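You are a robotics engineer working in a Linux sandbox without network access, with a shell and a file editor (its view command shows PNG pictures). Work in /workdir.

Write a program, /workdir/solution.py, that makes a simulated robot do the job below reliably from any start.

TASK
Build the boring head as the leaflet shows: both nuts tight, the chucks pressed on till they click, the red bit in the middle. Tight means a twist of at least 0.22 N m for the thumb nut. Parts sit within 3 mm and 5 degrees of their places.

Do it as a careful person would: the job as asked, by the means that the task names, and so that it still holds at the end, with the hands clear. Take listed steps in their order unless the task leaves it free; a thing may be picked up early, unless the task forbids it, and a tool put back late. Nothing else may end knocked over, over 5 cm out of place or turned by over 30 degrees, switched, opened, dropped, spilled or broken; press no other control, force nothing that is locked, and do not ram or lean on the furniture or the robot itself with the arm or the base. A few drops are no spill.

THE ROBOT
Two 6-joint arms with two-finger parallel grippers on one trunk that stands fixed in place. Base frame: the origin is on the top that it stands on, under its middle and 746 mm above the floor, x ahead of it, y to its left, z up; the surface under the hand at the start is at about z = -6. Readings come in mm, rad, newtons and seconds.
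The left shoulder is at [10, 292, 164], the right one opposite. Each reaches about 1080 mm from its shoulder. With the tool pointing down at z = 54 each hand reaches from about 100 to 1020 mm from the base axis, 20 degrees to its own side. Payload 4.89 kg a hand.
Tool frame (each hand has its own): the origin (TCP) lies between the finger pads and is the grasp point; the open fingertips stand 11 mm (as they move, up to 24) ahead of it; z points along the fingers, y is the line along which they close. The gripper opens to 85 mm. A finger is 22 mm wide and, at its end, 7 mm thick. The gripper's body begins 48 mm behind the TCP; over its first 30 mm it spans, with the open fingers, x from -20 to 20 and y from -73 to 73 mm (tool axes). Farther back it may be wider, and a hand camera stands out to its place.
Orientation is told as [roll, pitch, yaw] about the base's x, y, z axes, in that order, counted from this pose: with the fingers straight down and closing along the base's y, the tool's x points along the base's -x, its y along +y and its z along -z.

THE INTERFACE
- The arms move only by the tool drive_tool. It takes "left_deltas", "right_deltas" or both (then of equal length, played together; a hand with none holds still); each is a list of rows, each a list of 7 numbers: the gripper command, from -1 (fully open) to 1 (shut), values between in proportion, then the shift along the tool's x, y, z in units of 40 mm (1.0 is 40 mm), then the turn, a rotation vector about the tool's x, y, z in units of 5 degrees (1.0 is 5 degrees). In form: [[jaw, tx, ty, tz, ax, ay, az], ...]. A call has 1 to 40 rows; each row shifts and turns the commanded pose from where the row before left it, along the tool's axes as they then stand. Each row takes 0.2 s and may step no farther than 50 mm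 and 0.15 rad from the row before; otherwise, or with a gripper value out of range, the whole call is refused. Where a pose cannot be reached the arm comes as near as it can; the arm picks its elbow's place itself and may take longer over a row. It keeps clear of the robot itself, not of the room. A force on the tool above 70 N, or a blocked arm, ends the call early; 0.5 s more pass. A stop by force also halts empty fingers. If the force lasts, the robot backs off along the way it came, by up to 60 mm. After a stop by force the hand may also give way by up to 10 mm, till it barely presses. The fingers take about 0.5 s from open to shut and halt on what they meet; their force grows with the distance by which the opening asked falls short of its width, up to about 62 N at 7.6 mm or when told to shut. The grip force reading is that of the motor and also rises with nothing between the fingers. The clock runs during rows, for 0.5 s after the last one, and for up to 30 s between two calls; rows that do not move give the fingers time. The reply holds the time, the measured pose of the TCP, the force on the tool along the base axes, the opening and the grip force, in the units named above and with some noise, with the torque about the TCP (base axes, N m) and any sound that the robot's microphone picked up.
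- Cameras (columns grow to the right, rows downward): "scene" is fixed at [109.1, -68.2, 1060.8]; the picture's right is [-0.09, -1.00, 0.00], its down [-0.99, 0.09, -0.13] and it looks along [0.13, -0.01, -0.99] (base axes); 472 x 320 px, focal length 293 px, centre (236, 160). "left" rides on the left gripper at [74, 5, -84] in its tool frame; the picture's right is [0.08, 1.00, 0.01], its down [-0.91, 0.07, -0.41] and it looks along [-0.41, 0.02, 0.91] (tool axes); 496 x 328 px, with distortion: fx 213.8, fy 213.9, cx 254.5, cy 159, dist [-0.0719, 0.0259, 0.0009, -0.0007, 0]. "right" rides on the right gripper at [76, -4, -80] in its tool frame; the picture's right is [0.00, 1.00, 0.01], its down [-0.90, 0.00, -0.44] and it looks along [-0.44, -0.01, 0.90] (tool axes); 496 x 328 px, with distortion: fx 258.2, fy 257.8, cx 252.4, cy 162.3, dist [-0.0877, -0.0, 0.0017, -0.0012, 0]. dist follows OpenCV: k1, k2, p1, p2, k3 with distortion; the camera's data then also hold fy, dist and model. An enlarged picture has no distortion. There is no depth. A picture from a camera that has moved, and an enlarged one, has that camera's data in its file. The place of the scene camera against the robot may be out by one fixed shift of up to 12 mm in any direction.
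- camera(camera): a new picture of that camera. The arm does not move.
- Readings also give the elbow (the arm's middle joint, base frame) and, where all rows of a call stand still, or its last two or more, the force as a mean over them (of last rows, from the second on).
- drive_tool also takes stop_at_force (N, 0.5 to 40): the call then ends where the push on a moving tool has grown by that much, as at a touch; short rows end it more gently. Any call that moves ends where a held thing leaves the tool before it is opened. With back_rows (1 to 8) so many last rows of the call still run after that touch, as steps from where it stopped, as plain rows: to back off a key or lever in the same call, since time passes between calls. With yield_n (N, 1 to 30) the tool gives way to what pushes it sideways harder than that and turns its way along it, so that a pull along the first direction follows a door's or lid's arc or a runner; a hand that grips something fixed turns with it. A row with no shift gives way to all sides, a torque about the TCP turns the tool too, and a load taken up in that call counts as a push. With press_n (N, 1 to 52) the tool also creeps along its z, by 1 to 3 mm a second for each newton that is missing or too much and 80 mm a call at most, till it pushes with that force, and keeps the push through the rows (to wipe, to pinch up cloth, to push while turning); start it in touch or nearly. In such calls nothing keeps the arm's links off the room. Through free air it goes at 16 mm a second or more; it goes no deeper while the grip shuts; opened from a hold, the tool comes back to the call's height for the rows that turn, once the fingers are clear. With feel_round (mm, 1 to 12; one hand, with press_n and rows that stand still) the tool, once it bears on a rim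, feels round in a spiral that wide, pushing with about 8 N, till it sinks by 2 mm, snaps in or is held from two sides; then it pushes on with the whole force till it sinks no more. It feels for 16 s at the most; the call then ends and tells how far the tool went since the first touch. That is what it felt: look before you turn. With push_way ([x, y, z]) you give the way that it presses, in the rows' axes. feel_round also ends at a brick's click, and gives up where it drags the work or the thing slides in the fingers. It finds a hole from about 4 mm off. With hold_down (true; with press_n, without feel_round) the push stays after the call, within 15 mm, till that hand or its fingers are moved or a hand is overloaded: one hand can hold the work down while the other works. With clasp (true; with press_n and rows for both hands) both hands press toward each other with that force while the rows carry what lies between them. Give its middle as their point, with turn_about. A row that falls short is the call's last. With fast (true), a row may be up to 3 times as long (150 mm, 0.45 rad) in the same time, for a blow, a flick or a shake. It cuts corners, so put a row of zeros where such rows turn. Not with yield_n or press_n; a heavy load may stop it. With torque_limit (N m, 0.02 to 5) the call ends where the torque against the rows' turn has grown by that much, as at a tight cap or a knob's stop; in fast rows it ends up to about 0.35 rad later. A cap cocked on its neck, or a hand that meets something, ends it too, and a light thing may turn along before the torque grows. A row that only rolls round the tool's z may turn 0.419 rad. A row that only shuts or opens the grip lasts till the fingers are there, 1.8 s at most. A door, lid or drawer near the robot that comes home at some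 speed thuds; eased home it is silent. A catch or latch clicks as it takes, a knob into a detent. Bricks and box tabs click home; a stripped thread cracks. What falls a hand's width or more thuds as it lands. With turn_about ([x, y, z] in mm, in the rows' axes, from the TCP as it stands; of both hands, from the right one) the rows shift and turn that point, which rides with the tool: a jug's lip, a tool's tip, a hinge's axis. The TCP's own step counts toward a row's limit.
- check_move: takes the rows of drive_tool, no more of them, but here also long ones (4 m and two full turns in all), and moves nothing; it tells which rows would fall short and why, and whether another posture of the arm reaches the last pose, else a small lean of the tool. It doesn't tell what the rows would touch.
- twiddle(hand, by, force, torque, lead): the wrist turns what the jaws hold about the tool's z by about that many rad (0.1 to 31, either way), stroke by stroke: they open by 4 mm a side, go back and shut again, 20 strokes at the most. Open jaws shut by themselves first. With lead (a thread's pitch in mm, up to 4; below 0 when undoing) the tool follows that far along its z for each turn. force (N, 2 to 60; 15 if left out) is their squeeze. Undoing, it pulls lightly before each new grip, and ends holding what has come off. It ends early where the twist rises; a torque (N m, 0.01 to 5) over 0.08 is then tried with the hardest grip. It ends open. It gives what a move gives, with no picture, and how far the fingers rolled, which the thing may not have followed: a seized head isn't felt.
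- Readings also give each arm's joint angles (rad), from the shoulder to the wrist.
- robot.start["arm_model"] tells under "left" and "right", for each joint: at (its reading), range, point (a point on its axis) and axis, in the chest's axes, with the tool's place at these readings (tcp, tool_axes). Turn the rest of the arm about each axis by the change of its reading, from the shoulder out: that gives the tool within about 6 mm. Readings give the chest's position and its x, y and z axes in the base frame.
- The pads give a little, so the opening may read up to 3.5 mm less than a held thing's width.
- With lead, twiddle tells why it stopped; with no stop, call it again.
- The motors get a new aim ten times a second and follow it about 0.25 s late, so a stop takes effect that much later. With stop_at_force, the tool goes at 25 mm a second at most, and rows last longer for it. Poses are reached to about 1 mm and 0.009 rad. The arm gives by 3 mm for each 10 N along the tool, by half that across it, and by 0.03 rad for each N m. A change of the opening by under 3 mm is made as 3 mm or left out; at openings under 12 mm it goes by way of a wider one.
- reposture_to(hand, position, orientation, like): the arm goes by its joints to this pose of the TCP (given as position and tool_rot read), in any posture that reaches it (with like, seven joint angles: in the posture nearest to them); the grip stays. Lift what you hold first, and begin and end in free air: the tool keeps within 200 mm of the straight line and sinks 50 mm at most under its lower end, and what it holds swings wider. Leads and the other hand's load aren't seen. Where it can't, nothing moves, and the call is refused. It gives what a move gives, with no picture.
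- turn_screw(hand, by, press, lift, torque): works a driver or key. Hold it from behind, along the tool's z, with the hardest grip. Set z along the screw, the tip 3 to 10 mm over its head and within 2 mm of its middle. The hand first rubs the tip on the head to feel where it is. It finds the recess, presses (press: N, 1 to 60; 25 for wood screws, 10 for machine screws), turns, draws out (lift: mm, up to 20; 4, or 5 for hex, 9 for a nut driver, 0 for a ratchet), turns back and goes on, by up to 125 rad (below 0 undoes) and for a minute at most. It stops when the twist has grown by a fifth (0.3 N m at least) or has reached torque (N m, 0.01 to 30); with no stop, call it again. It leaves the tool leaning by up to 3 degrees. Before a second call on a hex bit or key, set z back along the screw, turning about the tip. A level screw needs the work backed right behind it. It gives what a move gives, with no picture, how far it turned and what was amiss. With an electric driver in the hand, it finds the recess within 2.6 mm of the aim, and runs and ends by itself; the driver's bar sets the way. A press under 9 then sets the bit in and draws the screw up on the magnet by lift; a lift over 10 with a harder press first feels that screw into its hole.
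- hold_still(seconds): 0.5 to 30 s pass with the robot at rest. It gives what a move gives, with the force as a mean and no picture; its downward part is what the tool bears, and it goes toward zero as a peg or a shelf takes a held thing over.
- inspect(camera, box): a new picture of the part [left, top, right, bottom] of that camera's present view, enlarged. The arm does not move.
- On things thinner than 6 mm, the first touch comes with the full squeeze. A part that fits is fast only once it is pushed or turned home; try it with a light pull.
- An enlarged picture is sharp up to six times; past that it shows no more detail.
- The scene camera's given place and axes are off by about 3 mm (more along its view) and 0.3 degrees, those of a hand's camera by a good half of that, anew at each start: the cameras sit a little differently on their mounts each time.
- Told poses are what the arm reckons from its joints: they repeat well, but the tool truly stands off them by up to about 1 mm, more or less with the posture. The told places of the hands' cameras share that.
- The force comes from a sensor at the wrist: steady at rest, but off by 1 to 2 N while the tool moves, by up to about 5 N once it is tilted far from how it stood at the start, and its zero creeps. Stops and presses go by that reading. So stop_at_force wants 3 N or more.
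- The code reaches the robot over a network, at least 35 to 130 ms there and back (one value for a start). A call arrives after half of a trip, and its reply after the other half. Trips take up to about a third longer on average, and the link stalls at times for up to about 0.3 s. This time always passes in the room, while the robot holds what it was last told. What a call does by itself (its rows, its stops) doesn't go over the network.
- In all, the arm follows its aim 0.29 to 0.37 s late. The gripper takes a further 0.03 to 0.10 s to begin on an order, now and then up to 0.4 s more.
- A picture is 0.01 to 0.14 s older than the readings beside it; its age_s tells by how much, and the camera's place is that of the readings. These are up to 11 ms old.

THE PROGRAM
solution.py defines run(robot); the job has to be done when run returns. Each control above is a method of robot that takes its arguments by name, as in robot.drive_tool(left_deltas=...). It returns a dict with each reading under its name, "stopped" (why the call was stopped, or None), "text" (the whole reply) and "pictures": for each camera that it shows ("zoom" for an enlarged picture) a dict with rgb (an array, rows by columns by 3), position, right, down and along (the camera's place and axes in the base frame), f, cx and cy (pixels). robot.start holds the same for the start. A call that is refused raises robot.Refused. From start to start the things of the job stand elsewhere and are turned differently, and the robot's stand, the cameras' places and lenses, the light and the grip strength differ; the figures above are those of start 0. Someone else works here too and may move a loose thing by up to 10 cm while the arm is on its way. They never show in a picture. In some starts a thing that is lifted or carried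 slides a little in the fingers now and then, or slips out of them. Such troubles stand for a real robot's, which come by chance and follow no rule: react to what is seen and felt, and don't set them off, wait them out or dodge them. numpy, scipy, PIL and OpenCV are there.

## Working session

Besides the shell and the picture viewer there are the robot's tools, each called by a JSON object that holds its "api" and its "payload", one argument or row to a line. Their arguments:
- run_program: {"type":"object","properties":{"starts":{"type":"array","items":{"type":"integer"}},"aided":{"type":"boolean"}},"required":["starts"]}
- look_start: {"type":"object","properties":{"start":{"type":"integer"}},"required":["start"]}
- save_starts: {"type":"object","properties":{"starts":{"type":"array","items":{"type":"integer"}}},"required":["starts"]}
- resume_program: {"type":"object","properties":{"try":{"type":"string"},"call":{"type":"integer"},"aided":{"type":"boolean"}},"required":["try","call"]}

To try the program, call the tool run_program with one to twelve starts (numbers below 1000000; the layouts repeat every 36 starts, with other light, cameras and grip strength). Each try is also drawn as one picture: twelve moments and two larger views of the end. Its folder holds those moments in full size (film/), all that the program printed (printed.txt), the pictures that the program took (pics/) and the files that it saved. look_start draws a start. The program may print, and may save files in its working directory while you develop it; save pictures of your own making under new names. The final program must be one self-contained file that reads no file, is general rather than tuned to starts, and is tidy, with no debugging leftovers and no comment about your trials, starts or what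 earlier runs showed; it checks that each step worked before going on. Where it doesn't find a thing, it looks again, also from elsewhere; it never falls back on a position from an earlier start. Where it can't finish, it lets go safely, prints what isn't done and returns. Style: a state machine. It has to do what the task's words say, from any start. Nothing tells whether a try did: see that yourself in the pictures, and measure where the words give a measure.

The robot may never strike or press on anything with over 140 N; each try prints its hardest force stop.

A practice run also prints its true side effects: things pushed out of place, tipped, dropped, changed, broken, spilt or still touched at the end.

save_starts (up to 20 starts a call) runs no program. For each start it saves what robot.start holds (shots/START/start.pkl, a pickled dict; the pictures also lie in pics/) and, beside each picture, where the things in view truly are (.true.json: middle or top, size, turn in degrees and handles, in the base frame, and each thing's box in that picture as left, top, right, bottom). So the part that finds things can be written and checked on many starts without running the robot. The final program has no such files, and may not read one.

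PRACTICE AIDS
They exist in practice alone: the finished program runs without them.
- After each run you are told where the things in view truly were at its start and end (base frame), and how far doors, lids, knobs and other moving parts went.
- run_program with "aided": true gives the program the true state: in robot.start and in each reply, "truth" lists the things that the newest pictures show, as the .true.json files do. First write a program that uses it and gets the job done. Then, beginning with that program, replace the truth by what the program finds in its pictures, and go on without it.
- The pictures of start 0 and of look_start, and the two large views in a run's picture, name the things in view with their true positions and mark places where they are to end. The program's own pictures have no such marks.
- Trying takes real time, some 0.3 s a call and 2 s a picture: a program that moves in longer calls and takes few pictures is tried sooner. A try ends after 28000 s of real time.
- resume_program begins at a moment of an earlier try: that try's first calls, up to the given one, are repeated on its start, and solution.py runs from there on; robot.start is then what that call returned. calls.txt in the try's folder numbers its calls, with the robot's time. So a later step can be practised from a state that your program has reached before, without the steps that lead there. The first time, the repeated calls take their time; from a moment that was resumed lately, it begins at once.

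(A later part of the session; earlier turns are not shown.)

```bash
cd /workdir && cat src/30_vision.py
```

```text
# ---------------------------------------------------------------- seeing

FAINT_EDGE = 0.2
MOUNT_SLACK = (2.0, 2.0, 0.5, 0.004, 0.004, 0.004)


def slack(shift=(8, 8, 1), twist=(0, 0, 10), scale=0.0):
    """How far a fit may be expected to shift (mm), turn (degrees) and scale a thing."""
    return np.r_[shift, np.array(twist) * DEG, scale]


def sample(image, pixels, mode=cv2.INTER_LINEAR):
    """The image's values at a two-dimensional array of pixels."""
    return cv2.remap(image, np.clip(pixels, -9, 9999).astype(np.float32), None, mode)


def camera_pose(picture):
    return Pose(picture["position"], np.c_[picture["right"], picture["down"], picture["along"]])


class View:
    """An enlarged picture of a hand camera; blockers are the robot's parts as they then stood."""

    def __init__(self, picture, arm, blockers):
        self.arm, self.tool_axes, self.blockers = arm, arm.pose.R, blockers
        self.told = camera_pose(picture)
        self.f, self.centre = picture["f"], np.array([picture["cx"], picture["cy"]]) - 0.5
        self.rgb = np.asarray(picture["rgb"], np.uint8)
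        self.size = np.array(self.rgb.shape[1::-1])

    @property
    def camera(self):
        shift, twist = self.arm.mount.reshape(2, 3) @ self.tool_axes.T
        return Pose(self.told.p + shift + self.arm.offset, turn(twist) @ self.told.R)

    def project(self, points):
        local = self.camera.into(points)
        return local[..., :2] / np.maximum(local[..., 2:], 1) * self.f + self.centre

    def pixels_per_mm(self, point):
        return self.f / max(self.camera.into(point)[2], 30)

    def shows(self, points, bodies=()):
        """Which points lie in the picture with nothing known before them."""
        pixels, eye = self.project(points), self.camera.p
        shown = np.all((pixels > 2) & (pixels < self.size - 3), axis=1)
        for body, grow in [(b, -0.25) for b in bodies] + [(b, 0.7) for b in self.blockers]:
            if shown.any():
                shown[shown] = ~body.hides(points[shown], eye, grow)
        return shown

    @lru_cache(24)
    def edge_map(self, coarseness):
        """Per pixel, the contrast's direction as a doubled angle, and its strength."""
        blur = 0.8 * 1.5 ** coarseness
        image = cv2.GaussianBlur(np.sqrt(self.rgb.astype(np.float32) + 10), (0, 0), blur)
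        gy, gx = np.gradient(image * float(np.hypot(blur, 1)), axis=(0, 1))
        xx, xy, yy = (m @ np.ones(3, np.float32) for m in (gx * gx, gx * gy, gy * gy))
        return np.dstack([xx - yy, 2 * xy, xx + yy])

    @lru_cache(32)
    def paint_map(self, paint):
        """Per pixel, how well its colour, taken against that of the light table top, suits the paint."""
        if paint == "edgy":
            return ramp(np.sqrt(self.edge_map(0)[..., 2]), FAINT_EDGE, 3 * FAINT_EDGE)
        tone = np.log(cv2.GaussianBlur(self.rgb.astype(np.float32) + 10, (0, 0), 0.8))
        some = tone[::4, ::4].reshape(-1, 3)
        r, g, b = np.moveaxis(tone - np.median(some[some.min(1) >= np.percentile(some.min(1), 70)], axis=0), 2, 0)
        red, yellow, dim = r - g, g - b, -(r + g + b) / 3
        return {"red": ramp(red - 0.6 * np.maximum(yellow, 0), 0.06, 0.3),
                "yellow": ramp(yellow - np.maximum(red - 0.3, 0), 0.1, 0.6),
                "wood": ramp(red + yellow, 0.12, 0.35),
                "bluish": ramp(-red - yellow, 0.02, 0.1) * ramp(dim, 1.0, 0.7),
                "dark": ramp(dim - red - yellow, 0.2, 0.8)}[paint]

    def outline(self, thing, others=()):
        """The points of a thing's edges that should show, and the edges' normals in the picture."""
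        eye = thing.into(self.camera.p)
        edge_on = thing.kind.large and abs(unit(eye)[2]) < 0.2
        rows = np.vstack([solid.outline(eye) for solid in (thing.filled if edge_on else thing.solids)])
        rows = rows[np.abs((unit(rows[:, :3] - eye) * rows[:, 3:]).sum(1)) < 0.985]
        rows = rows[self.shows(thing.out(rows[:, :3]), [thing, *others])]
        points = thing.out(rows[:, :3])
        along = unit(self.project(thing.out(rows[:, :3] + 0.01 * rows[:, 3:])) - self.project(points))
        return points, np.c_[-along[:, 1], along[:, 0]]

    def contrast(self, pixels, normals, blur):
        """For a row of pixels per normal: the contrast along it, and how much that is like an edge."""
        coarseness = round(np.log(max(blur / 0.8, 1)) / np.log(1.5))
        a, b, whole = np.moveaxis(sample(self.edge_map(coarseness), pixels, cv2.INTER_CUBIC), -1, 0)
        nx, ny = normals.T[..., None]
        along = (nx * nx - ny * ny) * a + 2 * nx * ny * b
        return np.sqrt(np.maximum(along, 0)), np.clip(along / (np.abs(whole) + FAINT_EDGE ** 2), -1, 1)

    def edges_near(self, points, normals, reach):
        """Along each normal: how many pixels away edges lie, and how clear they are."""
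        step = max(0.5, reach / 16)
        ticks = np.arange(-17, 18) * step
        pixels = self.project(points)[:, None] + ticks[:, None] * normals[:, None]
        contrast, clear = self.contrast(pixels, normals, step)
        before, here, after = contrast[:, :-2], contrast[:, 1:-1], contrast[:, 2:]
        peak = (here > before) & (here >= after)
        offsets = ticks[1:-1] + peak * step * (before - after) / np.minimum(2 * (before - 2 * here + after), -1e-6)
        return offsets, peak * np.maximum(clear[:, 1:-1], 0)

    def leverage(self, thing, points, normals, axes):
        """How the edges move in the picture with the thing's pose and scale and with the camera's mount."""
        camera = self.camera
        local = camera.into(points)
        slope = np.c_[normals, -(normals * local[:, :2]).sum(1) / local[:, 2]] * (self.f / local[:, 2:]) @ camera.R.T
        lever = points - thing.middle
        return np.c_[slope @ axes, np.cross(lever, slope) @ axes, (slope * (points - thing.pose.p)).sum(1),
                     -slope @ self.tool_axes, np.cross(slope, points - camera.p) @ self.tool_axes]


def views_of(body, views):
    """The views in whose frame some of the body may lie."""
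    return [v for v in views if np.all(np.abs(v.project(body.middle) - v.size / 2)
                                       < v.size / 2 + 0.8 * body.radius * v.pixels_per_mm(body.middle))]


def fit(thing, views, freedom, reaches, others=(), axes=np.eye(3), arm=None):
    """Moves a thing till its edges lie on those of the pictures, looking as far as each reach in turn.

    With an arm given, the mount of that arm's camera is corrected as well.
    """
    freedom = np.r_[freedom, MOUNT_SLACK if arm else np.zeros(6)]
    moved, views = np.zeros(13), views_of(thing, views)
    for reach in reaches:
        terms = []
        for view in views:
            points, normals = view.outline(thing, others)
            if len(points):
                zoom, each = view.pixels_per_mm(thing.middle), np.ones(len(points))
                terms.append((view.leverage(thing, points, normals, axes) * freedom,
                              *view.edges_near(points, normals, reach * zoom), zoom * each))
        if not terms:
            break
        leverage, offsets, clear, zoom = (np.concatenate(column) for column in zip(*terms))
        step = np.zeros(13)
        for spread in np.geomspace(reach / 2, reach / 6, 10):
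            miss = (offsets - (leverage @ step)[:, None]) / np.maximum(spread * zoom, 0.8)[:, None]
            weights = clear * np.exp(-0.5 * miss ** 2)
            total = weights.sum(1) + 1e-9
            trust = total / (total + 0.3) / ((0.8 * zoom) ** 2 + 2)
            step = np.linalg.solve(leverage.T @ (leverage * trust[:, None]) + np.eye(13),
                                   leverage.T @ (trust * (weights * offsets).sum(1) / total) - moved)
        moved += step
        step *= freedom
        twist, middle = turn(axes @ step[3:6]), thing.middle
        thing.pose = Pose(middle + axes @ step[:3] + twist @ (thing.pose.p - middle), twist @ thing.pose.R)
        thing.scale *= 1 + step[6]
        if arm:
            arm.mount = arm.mount + step[7:]
    thing.score = likeness(thing, views, others)
    return thing


def level_or_askew(thing, views, others):
    """The reading as it is, unless one that may tilt and rise suits the pictures clearly better."""
    reaches = (8, 6) * thing.kind.large + (4, 3, 2, 1.5)
    askew = fit(thing.at(thing.pose), views, slack((3, 3, 4), (8, 8, 8)), reaches, others)
    return askew if askew.score > thing.score + 0.04 else thing


def views_of_paint(thing, views):
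    """The views that look at the thing from a side on which it is painted."""
    least, most = thing.kind.slants
    return [v for v in views if np.cos(most) <= unit(v.camera.p - thing.middle) @ thing.pose.z <= np.cos(least)]


def painted(thing, views, others=()):
    """How well the pictures show the thing's paint at its mark, from 0 to 1; middling where none of them can."""
    mark, views = thing.out(thing.kind.mark), views_of_paint(thing, views) if thing.kind.paint else []
    values = [value for v in views
              for value in sample(v.paint_map(thing.kind.paint), v.project(mark)[None])[0][v.shows(mark, others)]]
    return float(np.mean(values)) if values else 0.0 if views else 0.36


def balance(normals, weights):
    """The weight of some edges, which counts in full only if they run in all directions alike."""
    return 2 * np.sqrt(abs(np.linalg.det(normals.T * weights @ normals)))


def likeness(thing, views, others=()):
    """The share of a thing's edges that the pictures show in place, lowered where its colour is missing."""
    found, expected, count = 0.0, 1e-6, 0
    for view in views:
        points, normals = view.outline(thing, others)
        if len(points):
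            offsets, clear = view.edges_near(points, normals, 0)
            tolerance = np.hypot(0.45 * view.pixels_per_mm(thing.middle), 1.0)
            found += balance(normals, (clear * np.exp(-0.5 * (offsets / tolerance) ** 2)).max(1))
            expected += balance(normals, 1)
            count += len(points)
    enough = max(count + 10, 0.2 * sum(len(solid.creases()) for solid in thing.solids))
    return found / expected * count / enough * (0.5 + 0.5 * ramp(painted(thing, views, others), 0.05, 0.4))


def best_first(things):
    return sorted(things, key=lambda thing: -thing.score)


def sweep(things, views, reach):
    """Shifts each of some guesses at one place over the table to where its edges suit the pictures best."""
    ticks = np.linspace(-reach, reach, 15)
    shifts = np.array(list(product(ticks, ticks, [0])))
    for thing in things:
        edges, paint, count = np.zeros(len(shifts)), np.zeros(len(shifts)), 15
        mark = thing.out(thing.kind.mark)
        for view in views:
            points, normals = (rows[::2] for rows in view.outline(thing))
            if len(points):
                moves = view.project(mark.mean(0) + shifts) - view.project(mark.mean(0))
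                blur = reach / 14 * view.pixels_per_mm(mark[0])
                edges += view.contrast(view.project(points)[:, None] + moves, normals, blur)[1].sum(0)
                colours = sample(view.paint_map(thing.kind.paint), view.project(mark)[:, None] + moves)
                paint += colours.mean(0) * len(points)
                count += len(points)
        scores = (edges + 0.3 * paint) / count
        thing.pose, thing.score = thing.pose.shifted(shifts[scores.argmax()]), scores.max()
    return best_first(things)


class Chart:
    """The views laid out over the table top and over the large things that stand on it."""

    CELL = 3.0
    GRID = np.stack(np.meshgrid(np.arange(-120, 720, CELL), np.arange(-780, 690, CELL), [0.0]), -1)[:, :, 0]

    def __init__(self, views, scene):
        self.views, self.points = views, self.GRID.copy()
        flat = self.points.reshape(-1, 3)
        flat[:, 2] = scene.ground(flat)
        self.shown = [v.shows(flat + 12 * Z, scene.large).reshape(scene.top.shape) & scene.top for v in views]

    def paint(self, paint, height=0.0):
        total = np.zeros(self.points.shape[:2], np.float32)
        for view, shown in zip(self.views, self.shown):
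            total += sample(view.paint_map(paint), view.project(self.points + height * Z)) * shown
        return total / np.maximum(sum(self.shown), 1)

    def patches(self, kind, scale):
        """Places and headings at which the kind's paint stands out, the clearest first."""
        mark = scale * kind.mark @ attitude(0, kind.rests[0]).T
        paint, height = self.paint(kind.paint, mark[:, 2].mean()), mark[:, 2].mean()
        mark = (mark - mark.mean(0))[:, :2] / self.CELL
        size = int(norm(mark, axis=1).max() + kind.spread / self.CELL + 5)
        cells = np.stack(np.meshgrid(*2 * [np.arange(-size, size + 1)]), -1)
        best, turned = np.zeros((2, *paint.shape))
        for yaw in np.arange(0, 180, 4 if kind.large else 45) * DEG:
            beyond = norm((cells @ turn(Z, yaw)[:2, :2])[:, :, None] - mark, axis=3).min(2) - kind.spread / self.CELL
            inside, around = ramp(beyond, 0.5, -0.5), ramp(beyond, 0, 1) * ramp(beyond, 4, 3)
            response = cv2.filter2D(paint, -1, inside / inside.sum() - around / around.sum())
            best, turned = np.maximum(best, response), np.where(response > best, yaw, turned)
        while best.max() > 0.05:
            row, column = np.unravel_index(best.argmax(), best.shape)
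            yield self.points[row, column] + height * Z, turned[row, column]
            cv2.circle(best, (int(column), int(row)), min(size - 3, 12), 0, -1)
```

```bash
cd /workdir && cat src/35_scene.py src/40_arm.py
```

```text
# ---------------------------------------------------------------- what is where

FAINT, LIKELY, PROMISING, SURE = 0.28, 0.4, 0.47, 0.54
MOST_TROUBLES = 7

# The room around the housing, which is bolted to the middle of the bench; x points away from the robot.
WORK_AREA = box(760, 1230, -50, 50, 20)
SIDE_WALL = box(3000, 2000, -700, 1500, 0, -1620)
LEAFLET_ROOM, UNKNOWN_ROOM = box(400, 900, 0, 290, 420), box(1200, 1400, 0, 290)


class Scene:
    """All that is known of the table and the things on it, and the seats that are still to be filled."""

    def __init__(self):
        self.table, self.scale, self.todo = -6.0, 1.0, list(SEATS)
        self.things, self.seated, self.doubted = [], [], []
        self.place_bench(Pose([280, 90, 0]))

    def place_bench(self, pose):
        """Lays out the area to be searched: around the housing, and till that is found, ahead of the robot."""
        cells, shape = Chart.GRID.reshape(-1, 3), Chart.GRID.shape[:2]
        free = np.all([body.distance(cells) > 4 for body in TRUNK], axis=0)
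        self.bench, self.top = pose, (free & (Body(pose, [WORK_AREA]).distance(cells) < 0)).reshape(shape)
        self.unseen = self.top.copy()

    @property
    def fixtures(self):
        """The wall, and the leaflet with its props or else all the room in which it may stand."""
        props = [Body(t.pose, [box(300, 420, -130, 0, -150)], t.scale) for t in self.of(LEAFLET)]
        doubt = Body(self.bench, [LEAFLET_ROOM if self.of(HOUSING) else UNKNOWN_ROOM])
        return [Body(self.bench, [SIDE_WALL])] + (props or [doubt])

    @property
    def large(self):
        """The large things, on which others may lie and which may hide them; a doubtful cover is left out."""
        return [t for t in self.things if t.kind.large and (t.kind is not COVER or t.score > SURE)]

    def of(self, kind):
        return [t for t in self.things if t.kind is kind]

    def loose(self, *kinds):
        return [t for t in self.things if t.kind in kinds and t not in self.seated]

    def besides(self, thing):
        return [t for t in self.things if t is not thing]

    def ground(self, points, without=None):
        """The height of the level face on which a thing would lie at each point."""
        heights = np.full(len(points), self.table)
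        for thing in self.large:
            local = thing.into(points)
            for solid in thing.filled:
                if solid.form == "box" and thing.pose.tilt < 0.1 and thing is not without:
                    over = np.all(np.abs(local - solid.middle)[:, :2] < solid.half[:2], axis=1)
                    heights[over] = np.maximum(heights[over], thing.out(Z * solid.z1)[2])
        return heights

    def guesses(self, kind, point, yaw):
        """The ways in which a thing of the kind may lie with its mark near the point."""
        if kind.large:
            yaws = [yaw + a + b for a in np.arange(0, kind.period, np.pi) for b in (-0.06, 0, 0.06)]
            rolls = np.arange(4 if kind is COVER else 1) * np.pi / 2
            levels, turns = [self.table], [attitude(a, kind.rests[0]) @ turn(X, roll) for a in yaws for roll in rolls]
        else:
            levels = np.unique(self.ground(point + np.vstack([circle(4), circle(9), circle(14)])))
            turns = [attitude(a * DEG, tilt) @ turn(Z, spin) for tilt in kind.rests
                     for a in range(0, 360, 12 if tilt else 360)
                     for spin in np.unique(np.arange(0, 1, 0.5 if tilt else 0.25) * kind.period)]
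        for level, axes, scale in product(levels, turns, (0.94, 1, 1.06) if kind is LEAFLET else [self.scale]):
            yield Thing(kind, Pose(R=axes), scale).resting(np.r_[point[:2], level])

    def identify(self, kind, point, yaw, views):
        """The best reading, if any, of what lies near the point as a thing of the kind."""
        guesses = list(self.guesses(kind, point, yaw))
        views = views_of(guesses[0], views)
        if not kind.large:
            around = point + circle(15)
            views = sorted(views, key=lambda v: -v.shows(around, self.large).sum() * v.pixels_per_mm(point))[:3]
        reach, reaches = (24, (14, 8, 5, 3)) if kind.large else (10, (4, 3, 2))
        freedom = {HOUSING: slack((8, 8, 4), scale=0.05), LEAFLET: slack(scale=0.04)}.get(kind, slack())
        ranked = [t for t in sweep(guesses, views, reach) if self.is_credible(t, views)]
        firsts = list({(round(t.pose.tilt, 1), t.pose.z @ ranked[0].pose.z < -0.5): t for t in ranked[::-1]}.values())
        others = [t for t in self.large if t.kind is not kind]
        readings = [fit(t, views, freedom, reaches, others) for t in dict.fromkeys(ranked[:3] + firsts)]
        if kind is COVER:
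            readings += [level_or_askew(t, views, others) for t in readings if t.score < SURE]
        return best_first(t for t in readings if self.is_credible(t, views))[:1]

    def is_credible(self, thing, views):
        """A part must show its paint if it lies, be sunk into nothing, and be propped if it leans.

        A toppled cover cannot be told from the robot's foot plates, and a bit stands only low down.
        """
        kind, tilt = thing.kind, thing.pose.tilt
        if kind is COVER and tilt > 45 * DEG:
            apart = all(gap_between(plate, thing) > 15 for plate in FOOT_PLATES)
            sunk = thing.surface(30)[:, 2].min() < self.table - 4
            return apart and not sunk and painted(Thing(COVER_BODY, thing.pose, thing.scale), views) > 0.4
        if kind.large:
            return True
        buried = thing.middle[2] < self.ground(thing.middle[None])[0] - 2.5
        if buried or abs(thing.pose.z[2]) < 0.5 and not views_of_paint(thing, views):
            return False
        gaps = np.array([body.distance(thing.surface(5)) for body in TRUNK + self.large])
        steady = stable(kind, tilt) or (thing.pose.p[2] < self.table + 10 if kind in BITS else gaps.min() < 4)
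        return steady and np.mean(gaps < -2.5, axis=1).max() < 0.12

    def spot(self, kind, chart, tries, look=None):
        """Readings of the clearest patches with the kind's look, or another's, that no known thing accounts for."""
        known = [t for t in self.things if t.score > SURE and t.kind.large == kind.large]
        fresh = ((point, yaw) for point, yaw in chart.patches(look or kind, self.scale)
                 if not any(t.distance(point[None])[0] < 3 for t in known)
                 and (kind is not LEAFLET or Body(self.bench, [LEAFLET_ROOM]).distance(point[None])[0] < 0))
        return [thing for point, yaw in islice(fresh, tries)
                for thing in self.identify(kind, point, yaw, chart.views)]

    def bits_in(self, rack, views):
        """Readings of a red and of a black bit in each of the rack's holes."""
        bits = [Thing(kind, Pose(rack.out([x, 0, RACK_HOLE_FLOOR])), self.scale) for x in BITS_AT for kind in BITS]
        return [fit(bit, views, slack((2, 2, 0.3)), (3, 2), self.large) for bit in bits]

    def admit(self, readings):
        """Takes up the readings that are likely, have not been found wanting and do not clash with better ones."""
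        for thing in best_first(t for t in readings if t.score > LIKELY):
            if any(same(thing, t) for t in self.doubted):
                continue
            rivals = [t for t in self.things if clash(thing, t) and not (thing.kind in BITS and t.kind is RACK)]
            alike = best_first(t for t in self.of(thing.kind) if t not in rivals)
            rivals += alike[self.count(thing.kind) - 1:]
            if all(t.score < thing.score and t.kind.large <= thing.kind.large for t in rivals):
                self.things = [t for t in self.things if t not in rivals] + [thing]
                self.doubted = [t for t in self.doubted if t not in rivals]

    def doubt(self, part):
        """Keeps a part only for want of a better one, or not at all if it is unlikely or only gives trouble."""
        part.score = min(part.score, SURE)
        self.doubted.append(part)
        if part.score <= LIKELY or part.troubles > MOST_TROUBLES:
            self.things = self.besides(part)

    def count(self, kind):
        """How many things of the kind there are in all."""
        if kind.large:
            return 2 - len(self.of(RACK)) if kind is BOARD else 1
        return sum(item.kind is kind for item in self.todo + self.seated)

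    def lacks(self, kind):
        return sum(t.score > SURE for t in self.of(kind)) < self.count(kind)

    def find_housing(self, views):
        """Finds the housing, and by it the table's height and the size of all things."""
        readings = self.spot(HOUSING, Chart(views, self), 5)
        for reading, scale in product(best_first(readings)[:2], (0.93, 0.98, 1.02, 1.07)):
            self.admit([fit(Thing(HOUSING, reading.pose, scale), views, slack((8, 8, 4), scale=0.03), (5, 3, 2))])
        for housing in self.of(HOUSING):
            self.table, self.scale, housing.score = housing.pose.p[2], housing.scale, 1.0
            self.place_bench(Pose(housing.pose.p, attitude(wrap(housing.pose.yaw - np.pi / 2, np.pi))))

    def find_large(self, views):
        for kind, tries, look in ((LEAFLET, 4, None), (BOARD, 4, None), (COVER, 10, None), (COVER, 3, COVER_BODY)):
            if self.lacks(kind):
                self.admit(self.spot(kind, Chart(views, self), tries, look))

    def find_rack(self, views):
        """Takes that board for the rack, and that way round, at whose holes bits are seen."""
        def evidence(rack):
            return np.mean(sorted(bit.score for bit in self.bits_in(rack, views))[-3:])

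        racks = [Thing(RACK, t.pose.spun(t.middle, angle), self.scale) for t in self.of(BOARD) for angle in (0, np.pi)]
        rack = max(racks, key=evidence, default=None)
        if rack and evidence(rack) > FAINT:
            rack.score = 1.0
            self.admit([rack])

    def find_small(self, views, tries, focus=True):
        """Looks for the parts that are missing; what the views show of the cells in focus counts as searched."""
        chart = Chart(views, self)
        seen = np.any(chart.shown, axis=0) & focus | ~self.top
        self.unseen &= cv2.erode(seen.astype(np.uint8), np.ones((9, 9))) == 0
        if self.lacks(RACK):
            self.find_rack(views)
        self.admit([bit for rack in self.of(RACK) for bit in self.bits_in(rack, views)])
        for kinds in (GEARED, [BEARING], [CHUCK, NUT], [WASHER], BITS):
            self.admit([reading for kind in kinds if self.lacks(kind) for reading in self.spot(kind, chart, tries)])
        for kind, look in zip(BITS, STANDING_BITS):
            if self.lacks(kind):
                self.admit(self.spot(kind, chart, tries // 2, look))

    def find_bearing_on(self, spindle, views):
        """Where the views show a bearing on a spindle's journal, takes the two for one part with one seat."""
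        others = self.besides(spindle)
        seen = fit(spindle.at(spindle.pose), views, slack((2, 2, 1)), (4, 3, 2), others)
        wall, journal = (fit(Thing(kind, seen.pose, self.scale), views, slack((0.5, 0.5, 1)), (3, 2), others + [seen])
                         for kind in (BEARING_WALL, JOURNAL))
        if min(seen.score, wall.score) > FAINT and wall.score > journal.score + 0.19:
            mounted = Thing(MOUNTED, spindle.pose, self.scale)
            mounted.score, self.things = spindle.score, others + [mounted]
            last = [seat for seat in self.todo if seat.kind is BEARING][-1]
            self.todo = [MOUNTED_SEAT._replace(x=seat.x) if seat is last else seat
                         for seat in self.todo if (seat.kind, seat.x) != (SPINDLE, last.x)]

    def cells_near(self, point, radius):
        return self.top & (norm((Chart.GRID - point)[..., :2], axis=2) < radius)

    def blind_spot(self, near):
        """A point amid a part of the table that is still to be searched, near the given one; None if there is none."""
        share = cv2.GaussianBlur(self.unseen.astype(np.float32), (0, 0), 20) * self.unseen
        costs = np.where(share > 0.08, norm(Chart.GRID - near, axis=2) - 250 * share, np.inf)
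        return Chart.GRID.reshape(-1, 3)[costs.argmin()] if costs.min() < np.inf else None

    def confirm(self, part, views):
        """Measures a part and its neighbours in close views; it scores 0 unless the last view still shows it."""
        kind, others = part.kind, self.besides(part)
        readings = [fit(part.at(part.pose), views, slack((3, 3, len(views))), (4, 3, 2), others)]
        for x in SPINDLES_AT if kind is COVER else [0]:
            readings += self.identify(kind, part.out(kind.mark.mean(0) + x * X), part.pose.yaw, views)
        readings = [fit(t, views, slack((2, 2, 0.7)), (1.5,), others) for t in readings]
        best = max(readings, key=lambda t: t.score + 0.02 * (t.pose.tilt < DEG))
        if len(views) > 1:
            best = level_or_askew(best, views, others)
        part.score = best.score if likeness(best, views[-1:], others) > FAINT else 0.0
        if part.score <= LIKELY:
            return
        sunk = self.table - best.surface(2)[:, 2].min()
        part.pose = best.pose.shifted(sunk * Z * (sunk > -1.5))
        for other in others:
            if other.kind not in (HOUSING, LEAFLET) and other not in self.seated and gap_between(other, part) < 25:
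                self.refine(other, views)

    def refine(self, thing, views):
        freedom = slack((1, 1, 0.3), (0, 0, 30 / thing.radius))
        seen = fit(thing.at(thing.pose), views, freedom, (3, 2), self.besides(thing))
        if seen.score > LIKELY:
            thing.pose = seen.pose


def gap_between(a, b):
    return a.distance(b.surface(8)).min()


def clash(a, b):
    """Whether two bodies would take up the same room."""
    apart, (small, big) = norm(a.middle - b.middle), sorted((a, b), key=lambda t: t.radius)
    if apart > a.radius + b.radius:
        return False
    return (apart < 9 or np.mean(big.distance(small.surface(5)) < -2.5) > 0.12
            or small.distance(big.surface(3)).min() < -4)


def same(a, b):
    return a.kind is b.kind and norm(a.middle - b.middle) < 6 and angle_between(a.pose.z, b.pose.z) < 15 * DEG


# ---------------------------------------------------------------- the arms

ROW_SHIFT, GENTLE_SHIFT, ROW_TWIST, ROWS_PER_CALL = 40.0, 25.0, 0.14, 40


class Setback(Exception):
    """A move or a step did not go as planned."""


class Load(NamedTuple):
    """A held part, its pose in the tool's frame and its width between the pads."""
    part: Thing
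    hold: Pose
    width: float

    def tool_for(self, pose):
        return pose * self.hold.inv()


class Arm(Linkage):
    """An arm with its hand and camera.

    mount corrects the camera's told place (shift and turn in the tool's axes), and offset
    brings the arm's told positions into line with the other arm's at the housing.
    """

    def __init__(self, robot, name, side):
        super().__init__(side)
        self.robot, self.name, self.load, self.other = robot, name, None, None
        self.mount, self.offset, self.calibrated, self.clicked = np.zeros(6), np.zeros(3), False, False
        self.note(robot.start)
        self.asked = min(self.opening, WIDE_OPEN)
        self.optics = robot.camera(camera=name)["pictures"][name]
        self.lens = self.pose.inv() * camera_pose(self.optics)

    def note(self, reply):
        self.pose = Pose(reply[f"{self.name}_position"] + self.offset, tool_axes(*reply[f"{self.name}_tool_rot"][::-1]))
        self.q = np.delete(reply[f"{self.name}_joint angles"], 2)
        self.opening = reply[f"{self.name}_opening"]
        self.stopped = reply["stopped"] or ""
        self.clicked |= "heard: snap" in reply["text"]
        if self.load:
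            part = self.load.part
            part.pose = self.pose * self.load.hold
            if self.opening < self.load.width - 4.5:
                self.load = None
                raise Setback(f"the {part.kind.name} has slipped from the fingers")

    def rows(self, poses):
        steps = [a.inv() * b for a, b in zip([self.pose] + poses, poses)]
        return [np.r_[1 - 2 * self.asked / WIDE_OPEN, s.p / 40, rotvec(s.R) / (5 * DEG)].tolist() for s in steps]

    def can_follow(self, poses):
        poses = poses[::-(len(poses) // ROWS_PER_CALL + 1)][::-1]
        return "every row is in reach" in self.robot.check_move(**{f"{self.name}_deltas": self.rows(poses)})["text"]

    def drive(self, poses, **options):
        rows = self.rows(poses)
        for first in range(0, len(rows), ROWS_PER_CALL):
            self.note(self.robot.drive_tool(**{f"{self.name}_deltas": rows[first:first + ROWS_PER_CALL]}, **options))
            if self.stopped:
                break

    def follow(self, poses, opening=None):
        """Goes through free air and comes to rest at the last pose."""
        self.asked = self.asked if opening is None else opening
        self.drive(poses + poses[-1:])
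        if self.stopped or norm(self.pose.p - poses[-1].p) > 25:
            raise Setback(f"the {self.name} hand did not get where it was sent ({self.stopped or 'out of reach'})")

    def move(self, goal):
        self.follow(self.pose.steps_to(goal, GENTLE_SHIFT, ROW_TWIST))

    def rise(self, height):
        self.move(self.pose.shifted(height * Z))

    def feel(self, goal, force=4.0, step=2.0):
        """Goes slowly toward the goal; tells whether it touched something on the way."""
        self.drive(self.pose.steps_to(goal, step, ROW_TWIST), stop_at_force=force)
        return bool(self.stopped)

    def press(self, force, poses=None, feel_round=0):
        """Pushes straight down; the hand gives way to the sides, or else feels around for a hole."""
        options = {"feel_round": feel_round} if feel_round else {"yield_n": 2}
        self.drive(poses or 12 * [self.pose], press_n=force, push_way=(-Z @ self.pose.R).tolist(), **options)

    def grip(self, opening):
        self.asked, self.load = opening, None
        self.drive([self.pose])

    def twiddle(self, by, lead, **options):
        self.note(self.robot.twiddle(hand=self.name, by=by, lead=lead, **options))
        self.asked = self.opening

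    @lru_cache(None)
    def hand(self, opening):
        """The solids of the hand in the tool's frame."""
        x, y, z = self.lens.p
        return tuple(finger_solids(opening) + [tube(84, -285, -78), box(34, 50, -115, -68, -39),
                                               box(38, 36, z - 30, z + 6, x + 4, y), box(x, 30, z - 40, z - 5, x / 2)])

    @lru_cache(None)
    def hand_points(self, opening):
        """Points on the hand, and for each a 0 if it lies on the fingers' ends, else a 1."""
        ends = np.vstack([s.surface(4) for s in self.hand(opening)[:4]])
        rest = np.vstack([s.surface(11) for s in self.hand(opening)[4:]])
        return np.vstack([ends, rest]), np.r_[np.zeros(len(ends)), np.ones(len(rest))]

    def bodies(self, pose=None, margin=0):
        """The links and the hand, as they stand or as they would with the tool at a pose."""
        links = self.links(self.joints(pose) if pose else self.q)
        hand = Body(pose or self.pose, self.hand(round(self.opening)))
        return [link_body(start, end, radius + margin) for start, end, radius in links] + [hand]

    def picture(self, frame):
        reply = self.robot.inspect(camera=self.name, box=[int(round(edge)) for edge in frame])
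        fingers = Body(self.pose, finger_solids(self.load.width if self.load else self.opening))
        blockers = [fingers] + TRUNK + FOOT_PLATES + self.bodies()[:2] + self.other.bodies()
        return View(reply["pictures"]["zoom"], self, blockers)

    def look(self, point, radius):
        """An enlarged picture of what lies within the radius of a point."""
        optics, local = self.optics, (self.pose * self.lens).into(point)
        size = np.array(optics["rgb"].shape[1::-1])
        ray = local[:2] / local[2]
        middle = [optics["cx"], optics["cy"]] + optics["f"] * ray * (1 + optics["dist"][0] * ray @ ray)
        half = size * np.clip(radius * optics["f"] * np.hypot(1, norm(ray)) / local[2] / size[1], 1 / 12, 1 / 2)
        middle = np.clip(middle, half, size - half)
        return self.picture([*(middle - half), *(middle + half)])

    def look_around(self):
        """Four enlarged pictures that cover what the camera sees ahead of the fingers."""
        size = np.tile(self.optics["rgb"].shape[1::-1], 2)
        return [self.picture(size * [x, y, x + 0.45, y + 0.42]) for x in (0.08, 0.47) for y in (0.0, 0.32)]
```

```bash
cd /workdir && cat src/60_job.py
```

```text
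# ---------------------------------------------------------------- the job

SURVEY_POINTS = ((330, 350), (130, 130), (400, 40))
# The hand's turn in degrees, the point looked at along the housing, and the camera's distance.
HOUSING_VIEWS = ((-135, 0, 250), (-90, -50, 170), (-30, 0, 180), (30, 0, 250), (90, 50, 170), (135, 0, 180))
MOST_SETBACKS, MOST_SEARCHES, MOST_STEPS = 20, 4, 600


class State(Enum):
    SURVEY = auto()
    CALIBRATE = auto()
    CHOOSE = auto()
    SEARCH = auto()
    PEER = auto()
    EXAMINE = auto()
    APPROACH = auto()
    PICK = auto()
    LAY_DOWN = auto()
    INSERT = auto()
    FASTEN = auto()
    CHECK = auto()
    RECOVER = auto()
    FINISH = auto()
    END = auto()


class Job:
    """The state machine: the method named like a state does its work and returns the next state."""

    def __init__(self, robot):
        self.robot, self.scene = robot, Scene()
        self.arms = left, right = Arm(robot, "left", 1), Arm(robot, "right", -1)
        left.other, right.other, self.arm = right, left, left
        self.part, self.plan, self.views, self.lost_at = None, None, [], None
        self.setbacks, self.steps, self.searches = 0, 0, 0
        self.moved_aside, self.peered_under = [], []

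    def run(self):
        state = State.SURVEY
        while state is not State.END:
            self.steps += 1
            if self.steps > MOST_STEPS or self.setbacks > MOST_SETBACKS:
                state = State.FINISH
            try:
                state = getattr(self, state.name.lower())()
            except (Setback, self.robot.Refused) as trouble:
                print(f"{state.name}: {trouble}")
                self.setbacks += 1
                state = State.END if state is State.FINISH else State.RECOVER
        for seat in self.scene.todo:
            print(f"Not done: the {seat.kind.name} at {seat.x * self.scene.scale:+.0f} mm along the housing.")

    @property
    def seat(self):
        return self.scene.todo[0]

    @property
    def housing(self):
        return self.scene.of(HOUSING)[0]

    def space(self):
        return Space(self.arm, self.scene, self.part if self.arm.load else None)

    def on_seat(self, height):
        return self.housing.out([self.seat.x, 0, height])

    def seat_poses(self):
        """The poses in which the part would be at home; a gear's teeth must meet its neighbour's gaps."""
        if self.part.kind is not self.seat.kind:
            return []
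        home, yaw = self.on_seat(self.seat.home), self.housing.pose.yaw
        for gear in self.scene.seated:
            if self.part.kind in GEARED and gear.kind in GEARED and norm(gear.pose.p - home) < 60:
                yaw = 2 * self.housing.pose.yaw - gear.pose.yaw + TOOTH / 2
        return [Pose(home, attitude(yaw + spin)) for spin in np.arange(0, 2 * np.pi, self.part.kind.period or 15 * DEG)]

    def park(self, arm, *points):
        space = Space(arm, self.scene)
        pose = space.parking(*points)
        return norm(pose.p - arm.pose.p) < 10 or space.reach([Aim(pose, pose)])

    def engage(self, arm, *points):
        """Makes an arm the working one and parks the other, if it can so that it leaves the points free."""
        self.arm, other = arm, arm.other
        if not (self.park(other, *points) or self.park(arm) and self.park(other, *points) or self.park(other)):
            raise Setback(f"there is no way to park the {other.name} arm")

    def prospect(self, arm):
        """A cost for fetching the part with an arm."""
        part = self.part
        parked = Space(arm.other, self.scene).parking(part.middle, self.on_seat(0))
        plans = Space(arm, self.scene, other_at=parked).plans(part, self.seat_poses())
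        return (plans[0].cost if plans else 99) + norm(part.middle - arm.shoulder) / 100 + 2 * (arm is not self.arm)

    def face(self, point, distance, vantages=VANTAGES):
        """Turns a camera on the point: that of the nearer arm, or else the other's."""
        for arm in sorted(self.arms, key=lambda arm: norm(point - arm.shoulder) - 200 * (arm is self.arm)):
            self.engage(arm, point)
            if self.space().face(point, distance, vantages):
                return True
        return False

    def come_over(self, point, height, opening):
        """Brings the upright fingers over a point; returns the tool's pose for their tips at the point."""
        arm, space = self.arm, self.space()
        yaws = arm.pose.yaw + np.arange(0, 360, 15) * DEG
        tools = [Pose(point + fingertip(opening) * Z, tool_axes(yaw)) for yaw in yaws]
        tools = space.handiest(tools, opening, 12)
        aim = space.reach(Aim(tool, tool.shifted(height * Z), opening or arm.asked) for tool in tools[:6])
        if not aim:
            raise Setback("there is no way to the housing")
        return aim.tool

    def touch(self, point, force=0, shaft=0):
        """Sets the shut fingers on a level face near the point and presses; returns how far over the point it lies.

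        Where a shaft of some length stands on the face, the fingers come open and hold it straight.
        """
        arm, opening = self.arm, 24 if shaft else 0
        tool = self.come_over(point, shaft + 24, opening)
        arm.grip(opening)
        if not arm.feel(tool.shifted(-7 * Z), step=3):
            raise Setback("the fingers felt nothing where a face was expected")
        if force:
            arm.grip(0)
            arm.press(force)
        height = arm.pose.p[2] - tool.p[2]
        arm.grip(opening)
        arm.rise(shaft + HOVER)
        return height

    def study(self, part, vantages=VANTAGES):
        """Close pictures of a part from two sides."""
        views, eye = [], None
        while len(views) < 2 and self.space().face(part.middle, 160 + 0.6 * part.radius, vantages, eye):
            views.append(self.arm.look(part.middle, part.radius + 22))
            eye = views[0].camera.p
        if not views:
            raise Setback(f"there is no place from which to see the {part.kind.name}")
        return views

    def is_on_seat(self, part, height):
        """Whether the part stands upright on the seat's axis, with its foot under the height."""
        x, y, z = part.pose.p - self.on_seat(height)
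        return part.kind is self.seat.kind and np.hypot(x, y) < 2.5 and z < 0 and part.pose.tilt < 6 * DEG

    def hover(self):
        """Brings the open hand over the best grasp of the part that it can get to, and returns that plan or None."""
        space = self.space()
        return space.reach(space.plans(self.part, self.seat_poses())[:60])

    def doubt(self, part):
        """Starts a search around a part that is gone or may have been misread."""
        self.scene.doubt(part)
        self.scene.unseen |= self.scene.cells_near(part.middle, 160)
        self.lost_at = part.middle
        return State.SEARCH

    # ------------------------------------------------------------ states

    def survey(self):
        """Looks over the whole table from high up for the large things."""
        for arm in self.arms:
            arm.rise(max(0, 400 - arm.pose.p[2]))
        for arm, (x, y) in product(self.arms[::-1], SURVEY_POINTS):
            self.engage(arm)
            if self.space().face(np.array([x + 40 * self.setbacks, y * arm.side, 0]), 450):
                self.views += arm.look_around()
        self.scene.find_housing(self.views)
        if not self.scene.of(HOUSING):
            raise Setback("the housing is not to be seen")
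        self.scene.find_large(self.views)
        self.lost_at = self.housing.middle
        return State.CALIBRATE

    def calibrate(self):
        """Sees the housing from all sides and touches it: that fixes its place and the camera's mount."""
        arm, scene, views = self.arm.other if self.arm.calibrated else self.arm, self.scene, []
        self.engage(arm)
        for yaw, x, distance in HOUSING_VIEWS:
            space, point = self.space(), self.housing.out([x, 0, BLOCK_TOP])
            tool = space.vantage(point, distance, heading(point - arm.shoulder) + yaw * DEG, 0, 20 * DEG)
            if space.reach([Aim(tool, tool)]):
                views.append(arm.look(point, 0.48 * distance))
        others = scene.besides(self.housing)
        seen = self.housing.at(self.housing.pose)
        freedom = slack((4, 4, 4), scale=0 if arm.other.calibrated else 0.02)
        fit(seen, views, freedom, (6, 4, 3, 2, 1.5), others, arm=arm)
        if len(views) < 3 or seen.score < SURE:
            self.scene = scene if arm.other.calibrated else Scene()
            arm.mount = np.zeros(6)
            raise Setback("the housing could not be measured")
        self.views += views[::3]
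        point = seen.out([20, 0, BLOCK_TOP])
        error = self.touch(point)
        seen.pose = seen.pose.shifted(error * Z)
        arm.mount[2] -= error
        arm.calibrated = True
        if not arm.other.calibrated:
            self.housing.pose, self.housing.scale = seen.pose, seen.scale
            scene.table, scene.scale = seen.pose.p[2], seen.scale
            return State.CALIBRATE
        arm.offset = self.housing.pose.p - seen.pose.p
        arm.pose = arm.pose.shifted(arm.offset)
        for thing in others:
            thing.pose = Pose([*thing.pose.p[:2], scene.table], thing.pose.R)
            thing.scale = thing.scale if thing.kind is LEAFLET else scene.scale
            fit(thing, self.views, slack((4, 4, 0.3)), (5, 3, 2), scene.besides(thing))
        scene.find_large(self.views)
        scene.find_small(self.views, 10)
        return State.CHOOSE

    def choose(self):
        """Picks the part for the next seat, first of all one that lies on it, or a neighbour that is in its way."""
        if not self.scene.todo:
            return State.FINISH
        parts = [t for t in self.scene.loose(self.seat.kind) if t.score > SURE or self.searches]
        missing = any(map(self.scene.lacks, [*GRIPS, BOARD])) or not self.scene.of(LEAFLET)
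        if not parts or missing and self.scene.blind_spot(self.lost_at) is not None:
            return State.SEARCH
        parts = [t for t in parts if gap_between(t, t.at(Pose(self.on_seat(self.seat.caught)))) < 3] or parts
        self.part = min(parts, key=lambda t: (t.troubles // 2, t.score <= SURE, norm(t.middle - self.arm.pose.p)))
        if self.part.troubles > (MOST_TROUBLES if self.part in self.scene.doubted else 3):
            return self.doubt(self.part)
        if self.part.troubles > 1:
            for other in self.scene.loose(BEARING, SPINDLE, COVER, NUT, CHUCK):
                if other not in [self.part, *self.moved_aside] and gap_between(other, self.part) < 22:
                    self.moved_aside.append(other)
                    self.part = other
                    break
        return State.EXAMINE

    def search(self):
        """Looks for missing parts: closely at doubtful ones, then where it has not looked, at last under the gears."""
        scene, point = self.scene, self.scene.blind_spot(self.lost_at)
        gears = [t for t in scene.loose(SPINDLE) if t not in self.peered_under and scene.lacks(BEARING)]
        least = LIKELY if point is None and not gears else PROMISING
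        leads = [t for t in scene.loose(*GRIPS) if least < t.score <= SURE and t not in scene.doubted]
        if leads:
            self.part = part = max(leads, key=lambda t: t.score)
            part.score = 0.0
            if part.troubles < 2 and self.face(part.middle, 180):
                scene.confirm(part, self.study(part))
            if part.score <= SURE:
                scene.doubt(part)
        elif point is not None:
            scene.unseen &= ~scene.cells_near(point, 60)
            if self.face(point, 340 - 40 * self.searches):
                views = self.arm.look_around()
                scene.find_large(views)
                scene.find_small(views, 16, scene.cells_near(point, 180 if self.searches else np.inf))
        elif gears:
            self.part = gears[0]
            return State.PEER
        else:
            self.searches += 1
            self.peered_under, scene.doubted, scene.unseen = [], [], scene.top.copy()
            for part in scene.loose(*GRIPS):
                part.score = min(part.score, SURE)
        return State.CHOOSE if self.searches < MOST_SEARCHES else State.FINISH

    def peer(self):
        """Looks under a gear from low down, since a missing bearing may sit on the spindle already."""
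        self.peered_under.append(self.part)
        wall = Thing(BEARING_WALL, self.part.pose, self.part.scale)
        if self.face(wall.middle, 170, LOW_VANTAGES):
            self.scene.find_bearing_on(self.part, self.study(wall, LOW_VANTAGES))
        return State.CHOOSE

    def examine(self):
        """Chooses the arm for the part and measures it closely; a part that is on its seat already stays there."""
        part, troubles = self.part, self.part.troubles
        prospects = {arm: self.prospect(arm) for arm in self.arms}
        arms = [arm for arm in sorted(self.arms, key=prospects.get) if prospects[arm] < min(prospects.values()) + 50]
        self.engage(arms[troubles % len(arms)], part.middle, self.on_seat(0))
        self.views, self.arm.clicked = self.study(part), False
        self.scene.confirm(part, self.views)
        if part.score <= (LIKELY if part in self.scene.doubted else SURE):
            return self.doubt(part)
        stays = self.is_on_seat(part, self.seat.caught) and (troubles % 3 or part.kind is NUT)
        return State.FASTEN if stays else State.APPROACH

    def approach(self):
        """Goes over the part and measures it once more from there."""
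        part, before, plan = self.part, self.part.middle, self.hover()
        if plan:
            self.views.append(self.arm.look(part.middle, part.radius + 12))
            self.scene.confirm(part, self.views)
            if part.score <= LIKELY:
                return self.doubt(part)
            shift = part.middle - before
            plan = self.hover() or norm(shift) < 1.5 and plan._replace(tool=plan.tool.shifted(shift))
        if not plan:
            raise Setback(f"the {self.arm.name} hand has no way to take the {part.kind.name}")
        self.plan = plan
        return State.PICK

    def pick(self):
        """Takes the part, checks its width between the fingers and lifts it."""
        arm, part, plan = self.arm, self.part, self.plan
        arm.feel(plan.tool.shifted(-plan.grip.feel * Z), force=5, step=4)
        if arm.pose.p[2] > plan.tool.p[2] + 3:
            raise Setback(f"the fingers met something over the {part.kind.name}")
        arm.grip(0)
        if not -4 < arm.opening - plan.load.width < 2.5:
            raise Setback(f"the fingers shut to {arm.opening:.1f} mm, which is not the {part.kind.name}'s width")
        miss = arm.pose.inv() * plan.tool
        arm.load = plan.load._replace(hold=Pose(miss.p * (X + Z), turn(rotvec(miss.R) * Y)) * plan.load.hold)
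        self.searches, self.scene.doubted = 0, [t for t in self.scene.doubted if t is not part]
        arm.move(plan.hover)
        self.space().withdraw(self.scene.table + CRUISE_FLOOR - part.surface(8)[:, 2].min())
        return State.INSERT if plan.direct else State.LAY_DOWN

    def lay_down(self):
        """Sets the held part on a free spot, so that it can be taken again in a better way."""
        arm, part, space = self.arm, self.part, self.space()
        spots = list(space.free_spots(part))
        goals = chain((goal for _, goal in space.set_downs(arm.load, arm.pose, spots)),
                      (arm.load.tool_for(part.resting(spot).pose) for spot in spots))
        aim = space.reach(Aim(goal, goal.shifted(30 * Z), arm.load.width) for goal in goals)
        if not aim:
            raise Setback(f"there is no place to lay the {part.kind.name}")
        arm.feel(aim.tool.shifted(-6 * Z), step=3)
        arm.grip(min(WIDE_OPEN, arm.load.width + 16))
        part.laid_at.append(part.middle)
        self.space().withdraw(HOVER + 15)
        return State.CHOOSE

    def insert(self):
        """Lowers the held part onto its seat by touch, and lets go once it is caught there."""
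        arm, part, seat, space = self.arm, self.part, self.seat, self.space()
        entry, caught, home = (self.on_seat(height)[2] for height in (seat.entry, seat.caught, seat.home))
        goals = space.seatings(arm.load, self.seat_poses())
        aim = space.reach(Aim(goal, goal.shifted((entry - home + 22) * Z), arm.load.width) for goal in goals)
        if not aim:
            return State.LAY_DOWN
        arm.move(aim.hover.shifted(-10 * Z))
        arm.feel(aim.tool.shifted(-3 * Z), force=7)
        for search in (0, 3, 5):
            if part.pose.p[2] > caught and search:
                arm.press(8, feel_round=search)
            if part.pose.p[2] > caught:
                self.wiggle()
                arm.feel(arm.pose.shifted((home - 3 - part.pose.p[2]) * Z), force=10)
        if part.pose.p[2] > caught:
            raise Setback(f"the {part.kind.name} stands {part.pose.p[2] - home:.1f} mm over its seat")
        if part.pose.p[2] > home + 1.2 and part.kind not in (NUT, WASHER):
            arm.press(22)
        arm.grip(arm.load.width + 9)
        arm.rise(part.pose.p[2] + part.height + fingertip(0) + 24 - arm.pose.p[2])
        return State.FASTEN

    def wiggle(self):
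        """Turns the held part to and fro about its axis under a light push."""
        angles = np.sin(np.linspace(0, 2 * np.pi, 24)) * (0.5 if self.part.kind.large else 10) * DEG
        self.arm.press(10, [self.arm.pose.spun(self.part.pose.p, angle) for angle in angles])

    def fasten(self):
        """Screws a nut down, or presses a push fit till it has clicked or is felt to be home."""
        part, seat = self.part, self.seat
        if part.kind is NUT:
            self.tighten()
        elif seat.face and not (part.kind is CHUCK and self.arm.clicked):
            face, shaft = self.on_seat(seat.home + seat.face), round(part.height - seat.face * part.scale)
            if not any(abs(self.touch(face, FIRM_PUSH, shaft)) < limit for limit in (0.8, 1.2, 1.8)):
                raise Setback(f"the {part.kind.name} does not go home")
        return State.CHECK

    def tighten(self):
        """Turns the nut till it has borne the full twist twice running, down on its washer."""
        arm, nut, grip, lead = self.arm, self.part, GRIPS[NUT][0], THREAD_PITCH * self.scene.scale
        rim = self.on_seat(self.housing.into(nut.pose.p)[2] + grip.height + 1)
        arm.feel(self.come_over(rim, 24, grip.width + 12), step=4)
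        down, borne = self.on_seat(self.seat.home + grip.height + 4)[2] + fingertip(grip.width), 0
        for _ in range(9):
            arm.twiddle(3 if borne else 31, 0.01 if borne else lead, torque=NUT_TORQUE)
            borne = borne + 1 if "rose to the torque" in arm.stopped else 0
            if borne == 2 and arm.pose.p[2] < down:
                return
            if borne == 2:
                arm.twiddle(-4, -lead)
                borne = 0
        raise Setback("the nut does not come tight")

    def check(self):
        """Looks whether the part is at home: from where the hand is, and in doubt from two more sides."""
        arm, part, scene = self.arm, self.part, self.scene
        home = part.at(Pose(self.on_seat(self.seat.home), attitude(part.pose.yaw)))
        arm.rise(max(0, home.pose.p[2] + part.height + fingertip(0) + HOVER - arm.pose.p[2]))
        arm.grip(max(arm.asked, 60))
        views = [arm.look(home.middle, part.radius + 12)]
        seen = fit(home.at(home.pose), views, slack((0.5, 0.5, 2)), (4, 2, 1.5), scene.besides(part))
        if seen.score < SURE or norm(seen.middle - home.middle) > 2:
            seen = fit(seen, self.study(home), slack((2, 2, 3)), (4, 3, 2, 1.5), scene.besides(part))
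        if seen.score < LIKELY or norm(seen.middle - home.middle) > 2.8:
            raise Setback(f"the {part.kind.name} is not seen in its place")
        part.pose, part.score = Pose(home.pose.p, seen.pose.R), 1.0
        scene.seated.append(part)
        print(f"The {part.kind.name} at {scene.todo.pop(0).x * scene.scale:+.0f} mm is seated.")
        self.setbacks = self.steps = 0
        return State.CHOOSE

    def recover(self):
        """Frees the hand and lifts it; a part that is still held is tried once more and then laid down."""
        arm, part = self.arm, self.part
        if not arm.load:
            arm.grip(min(WIDE_OPEN, arm.opening + 10))
            if part in self.scene.loose(*GRIPS):
                part.troubles += 1
                self.let_fall(part)
        self.space().withdraw(min(self.scene.table + 230 - arm.pose.p[2], 80))
        if arm.load:
            return State.INSERT if self.setbacks % 2 else State.LAY_DOWN
        if all(arm.calibrated for arm in self.arms):
            return State.CHOOSE
        return State.CALIBRATE if self.scene.of(HOUSING) else State.SURVEY

    def let_fall(self, part):
        """Supposes a part that was last known in the air to have dropped onto its seat or onto what lies below."""
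        seat, ground = self.seat, self.scene.ground(part.middle[None], part)[0]
        if self.is_on_seat(part, seat.entry + 100):
            part.pose = Pose(self.on_seat(max(seat.home, seat.caught - 4)), part.pose.R)
        elif part.surface(8)[:, 2].min() > ground + 10:
            part.pose = part.resting(np.r_[part.middle[:2], ground]).pose

    def finish(self):
        arm = self.arm
        if arm.load:
            arm.feel(arm.pose.shifted((self.scene.table - arm.pose.p[2]) * Z), step=4)
        arm.grip(min(WIDE_OPEN, arm.opening + 10))
        self.space().withdraw(self.scene.table + 230 - arm.pose.p[2])
        self.park(arm)
        return State.END


def run(robot):
    Job(robot).run()
```

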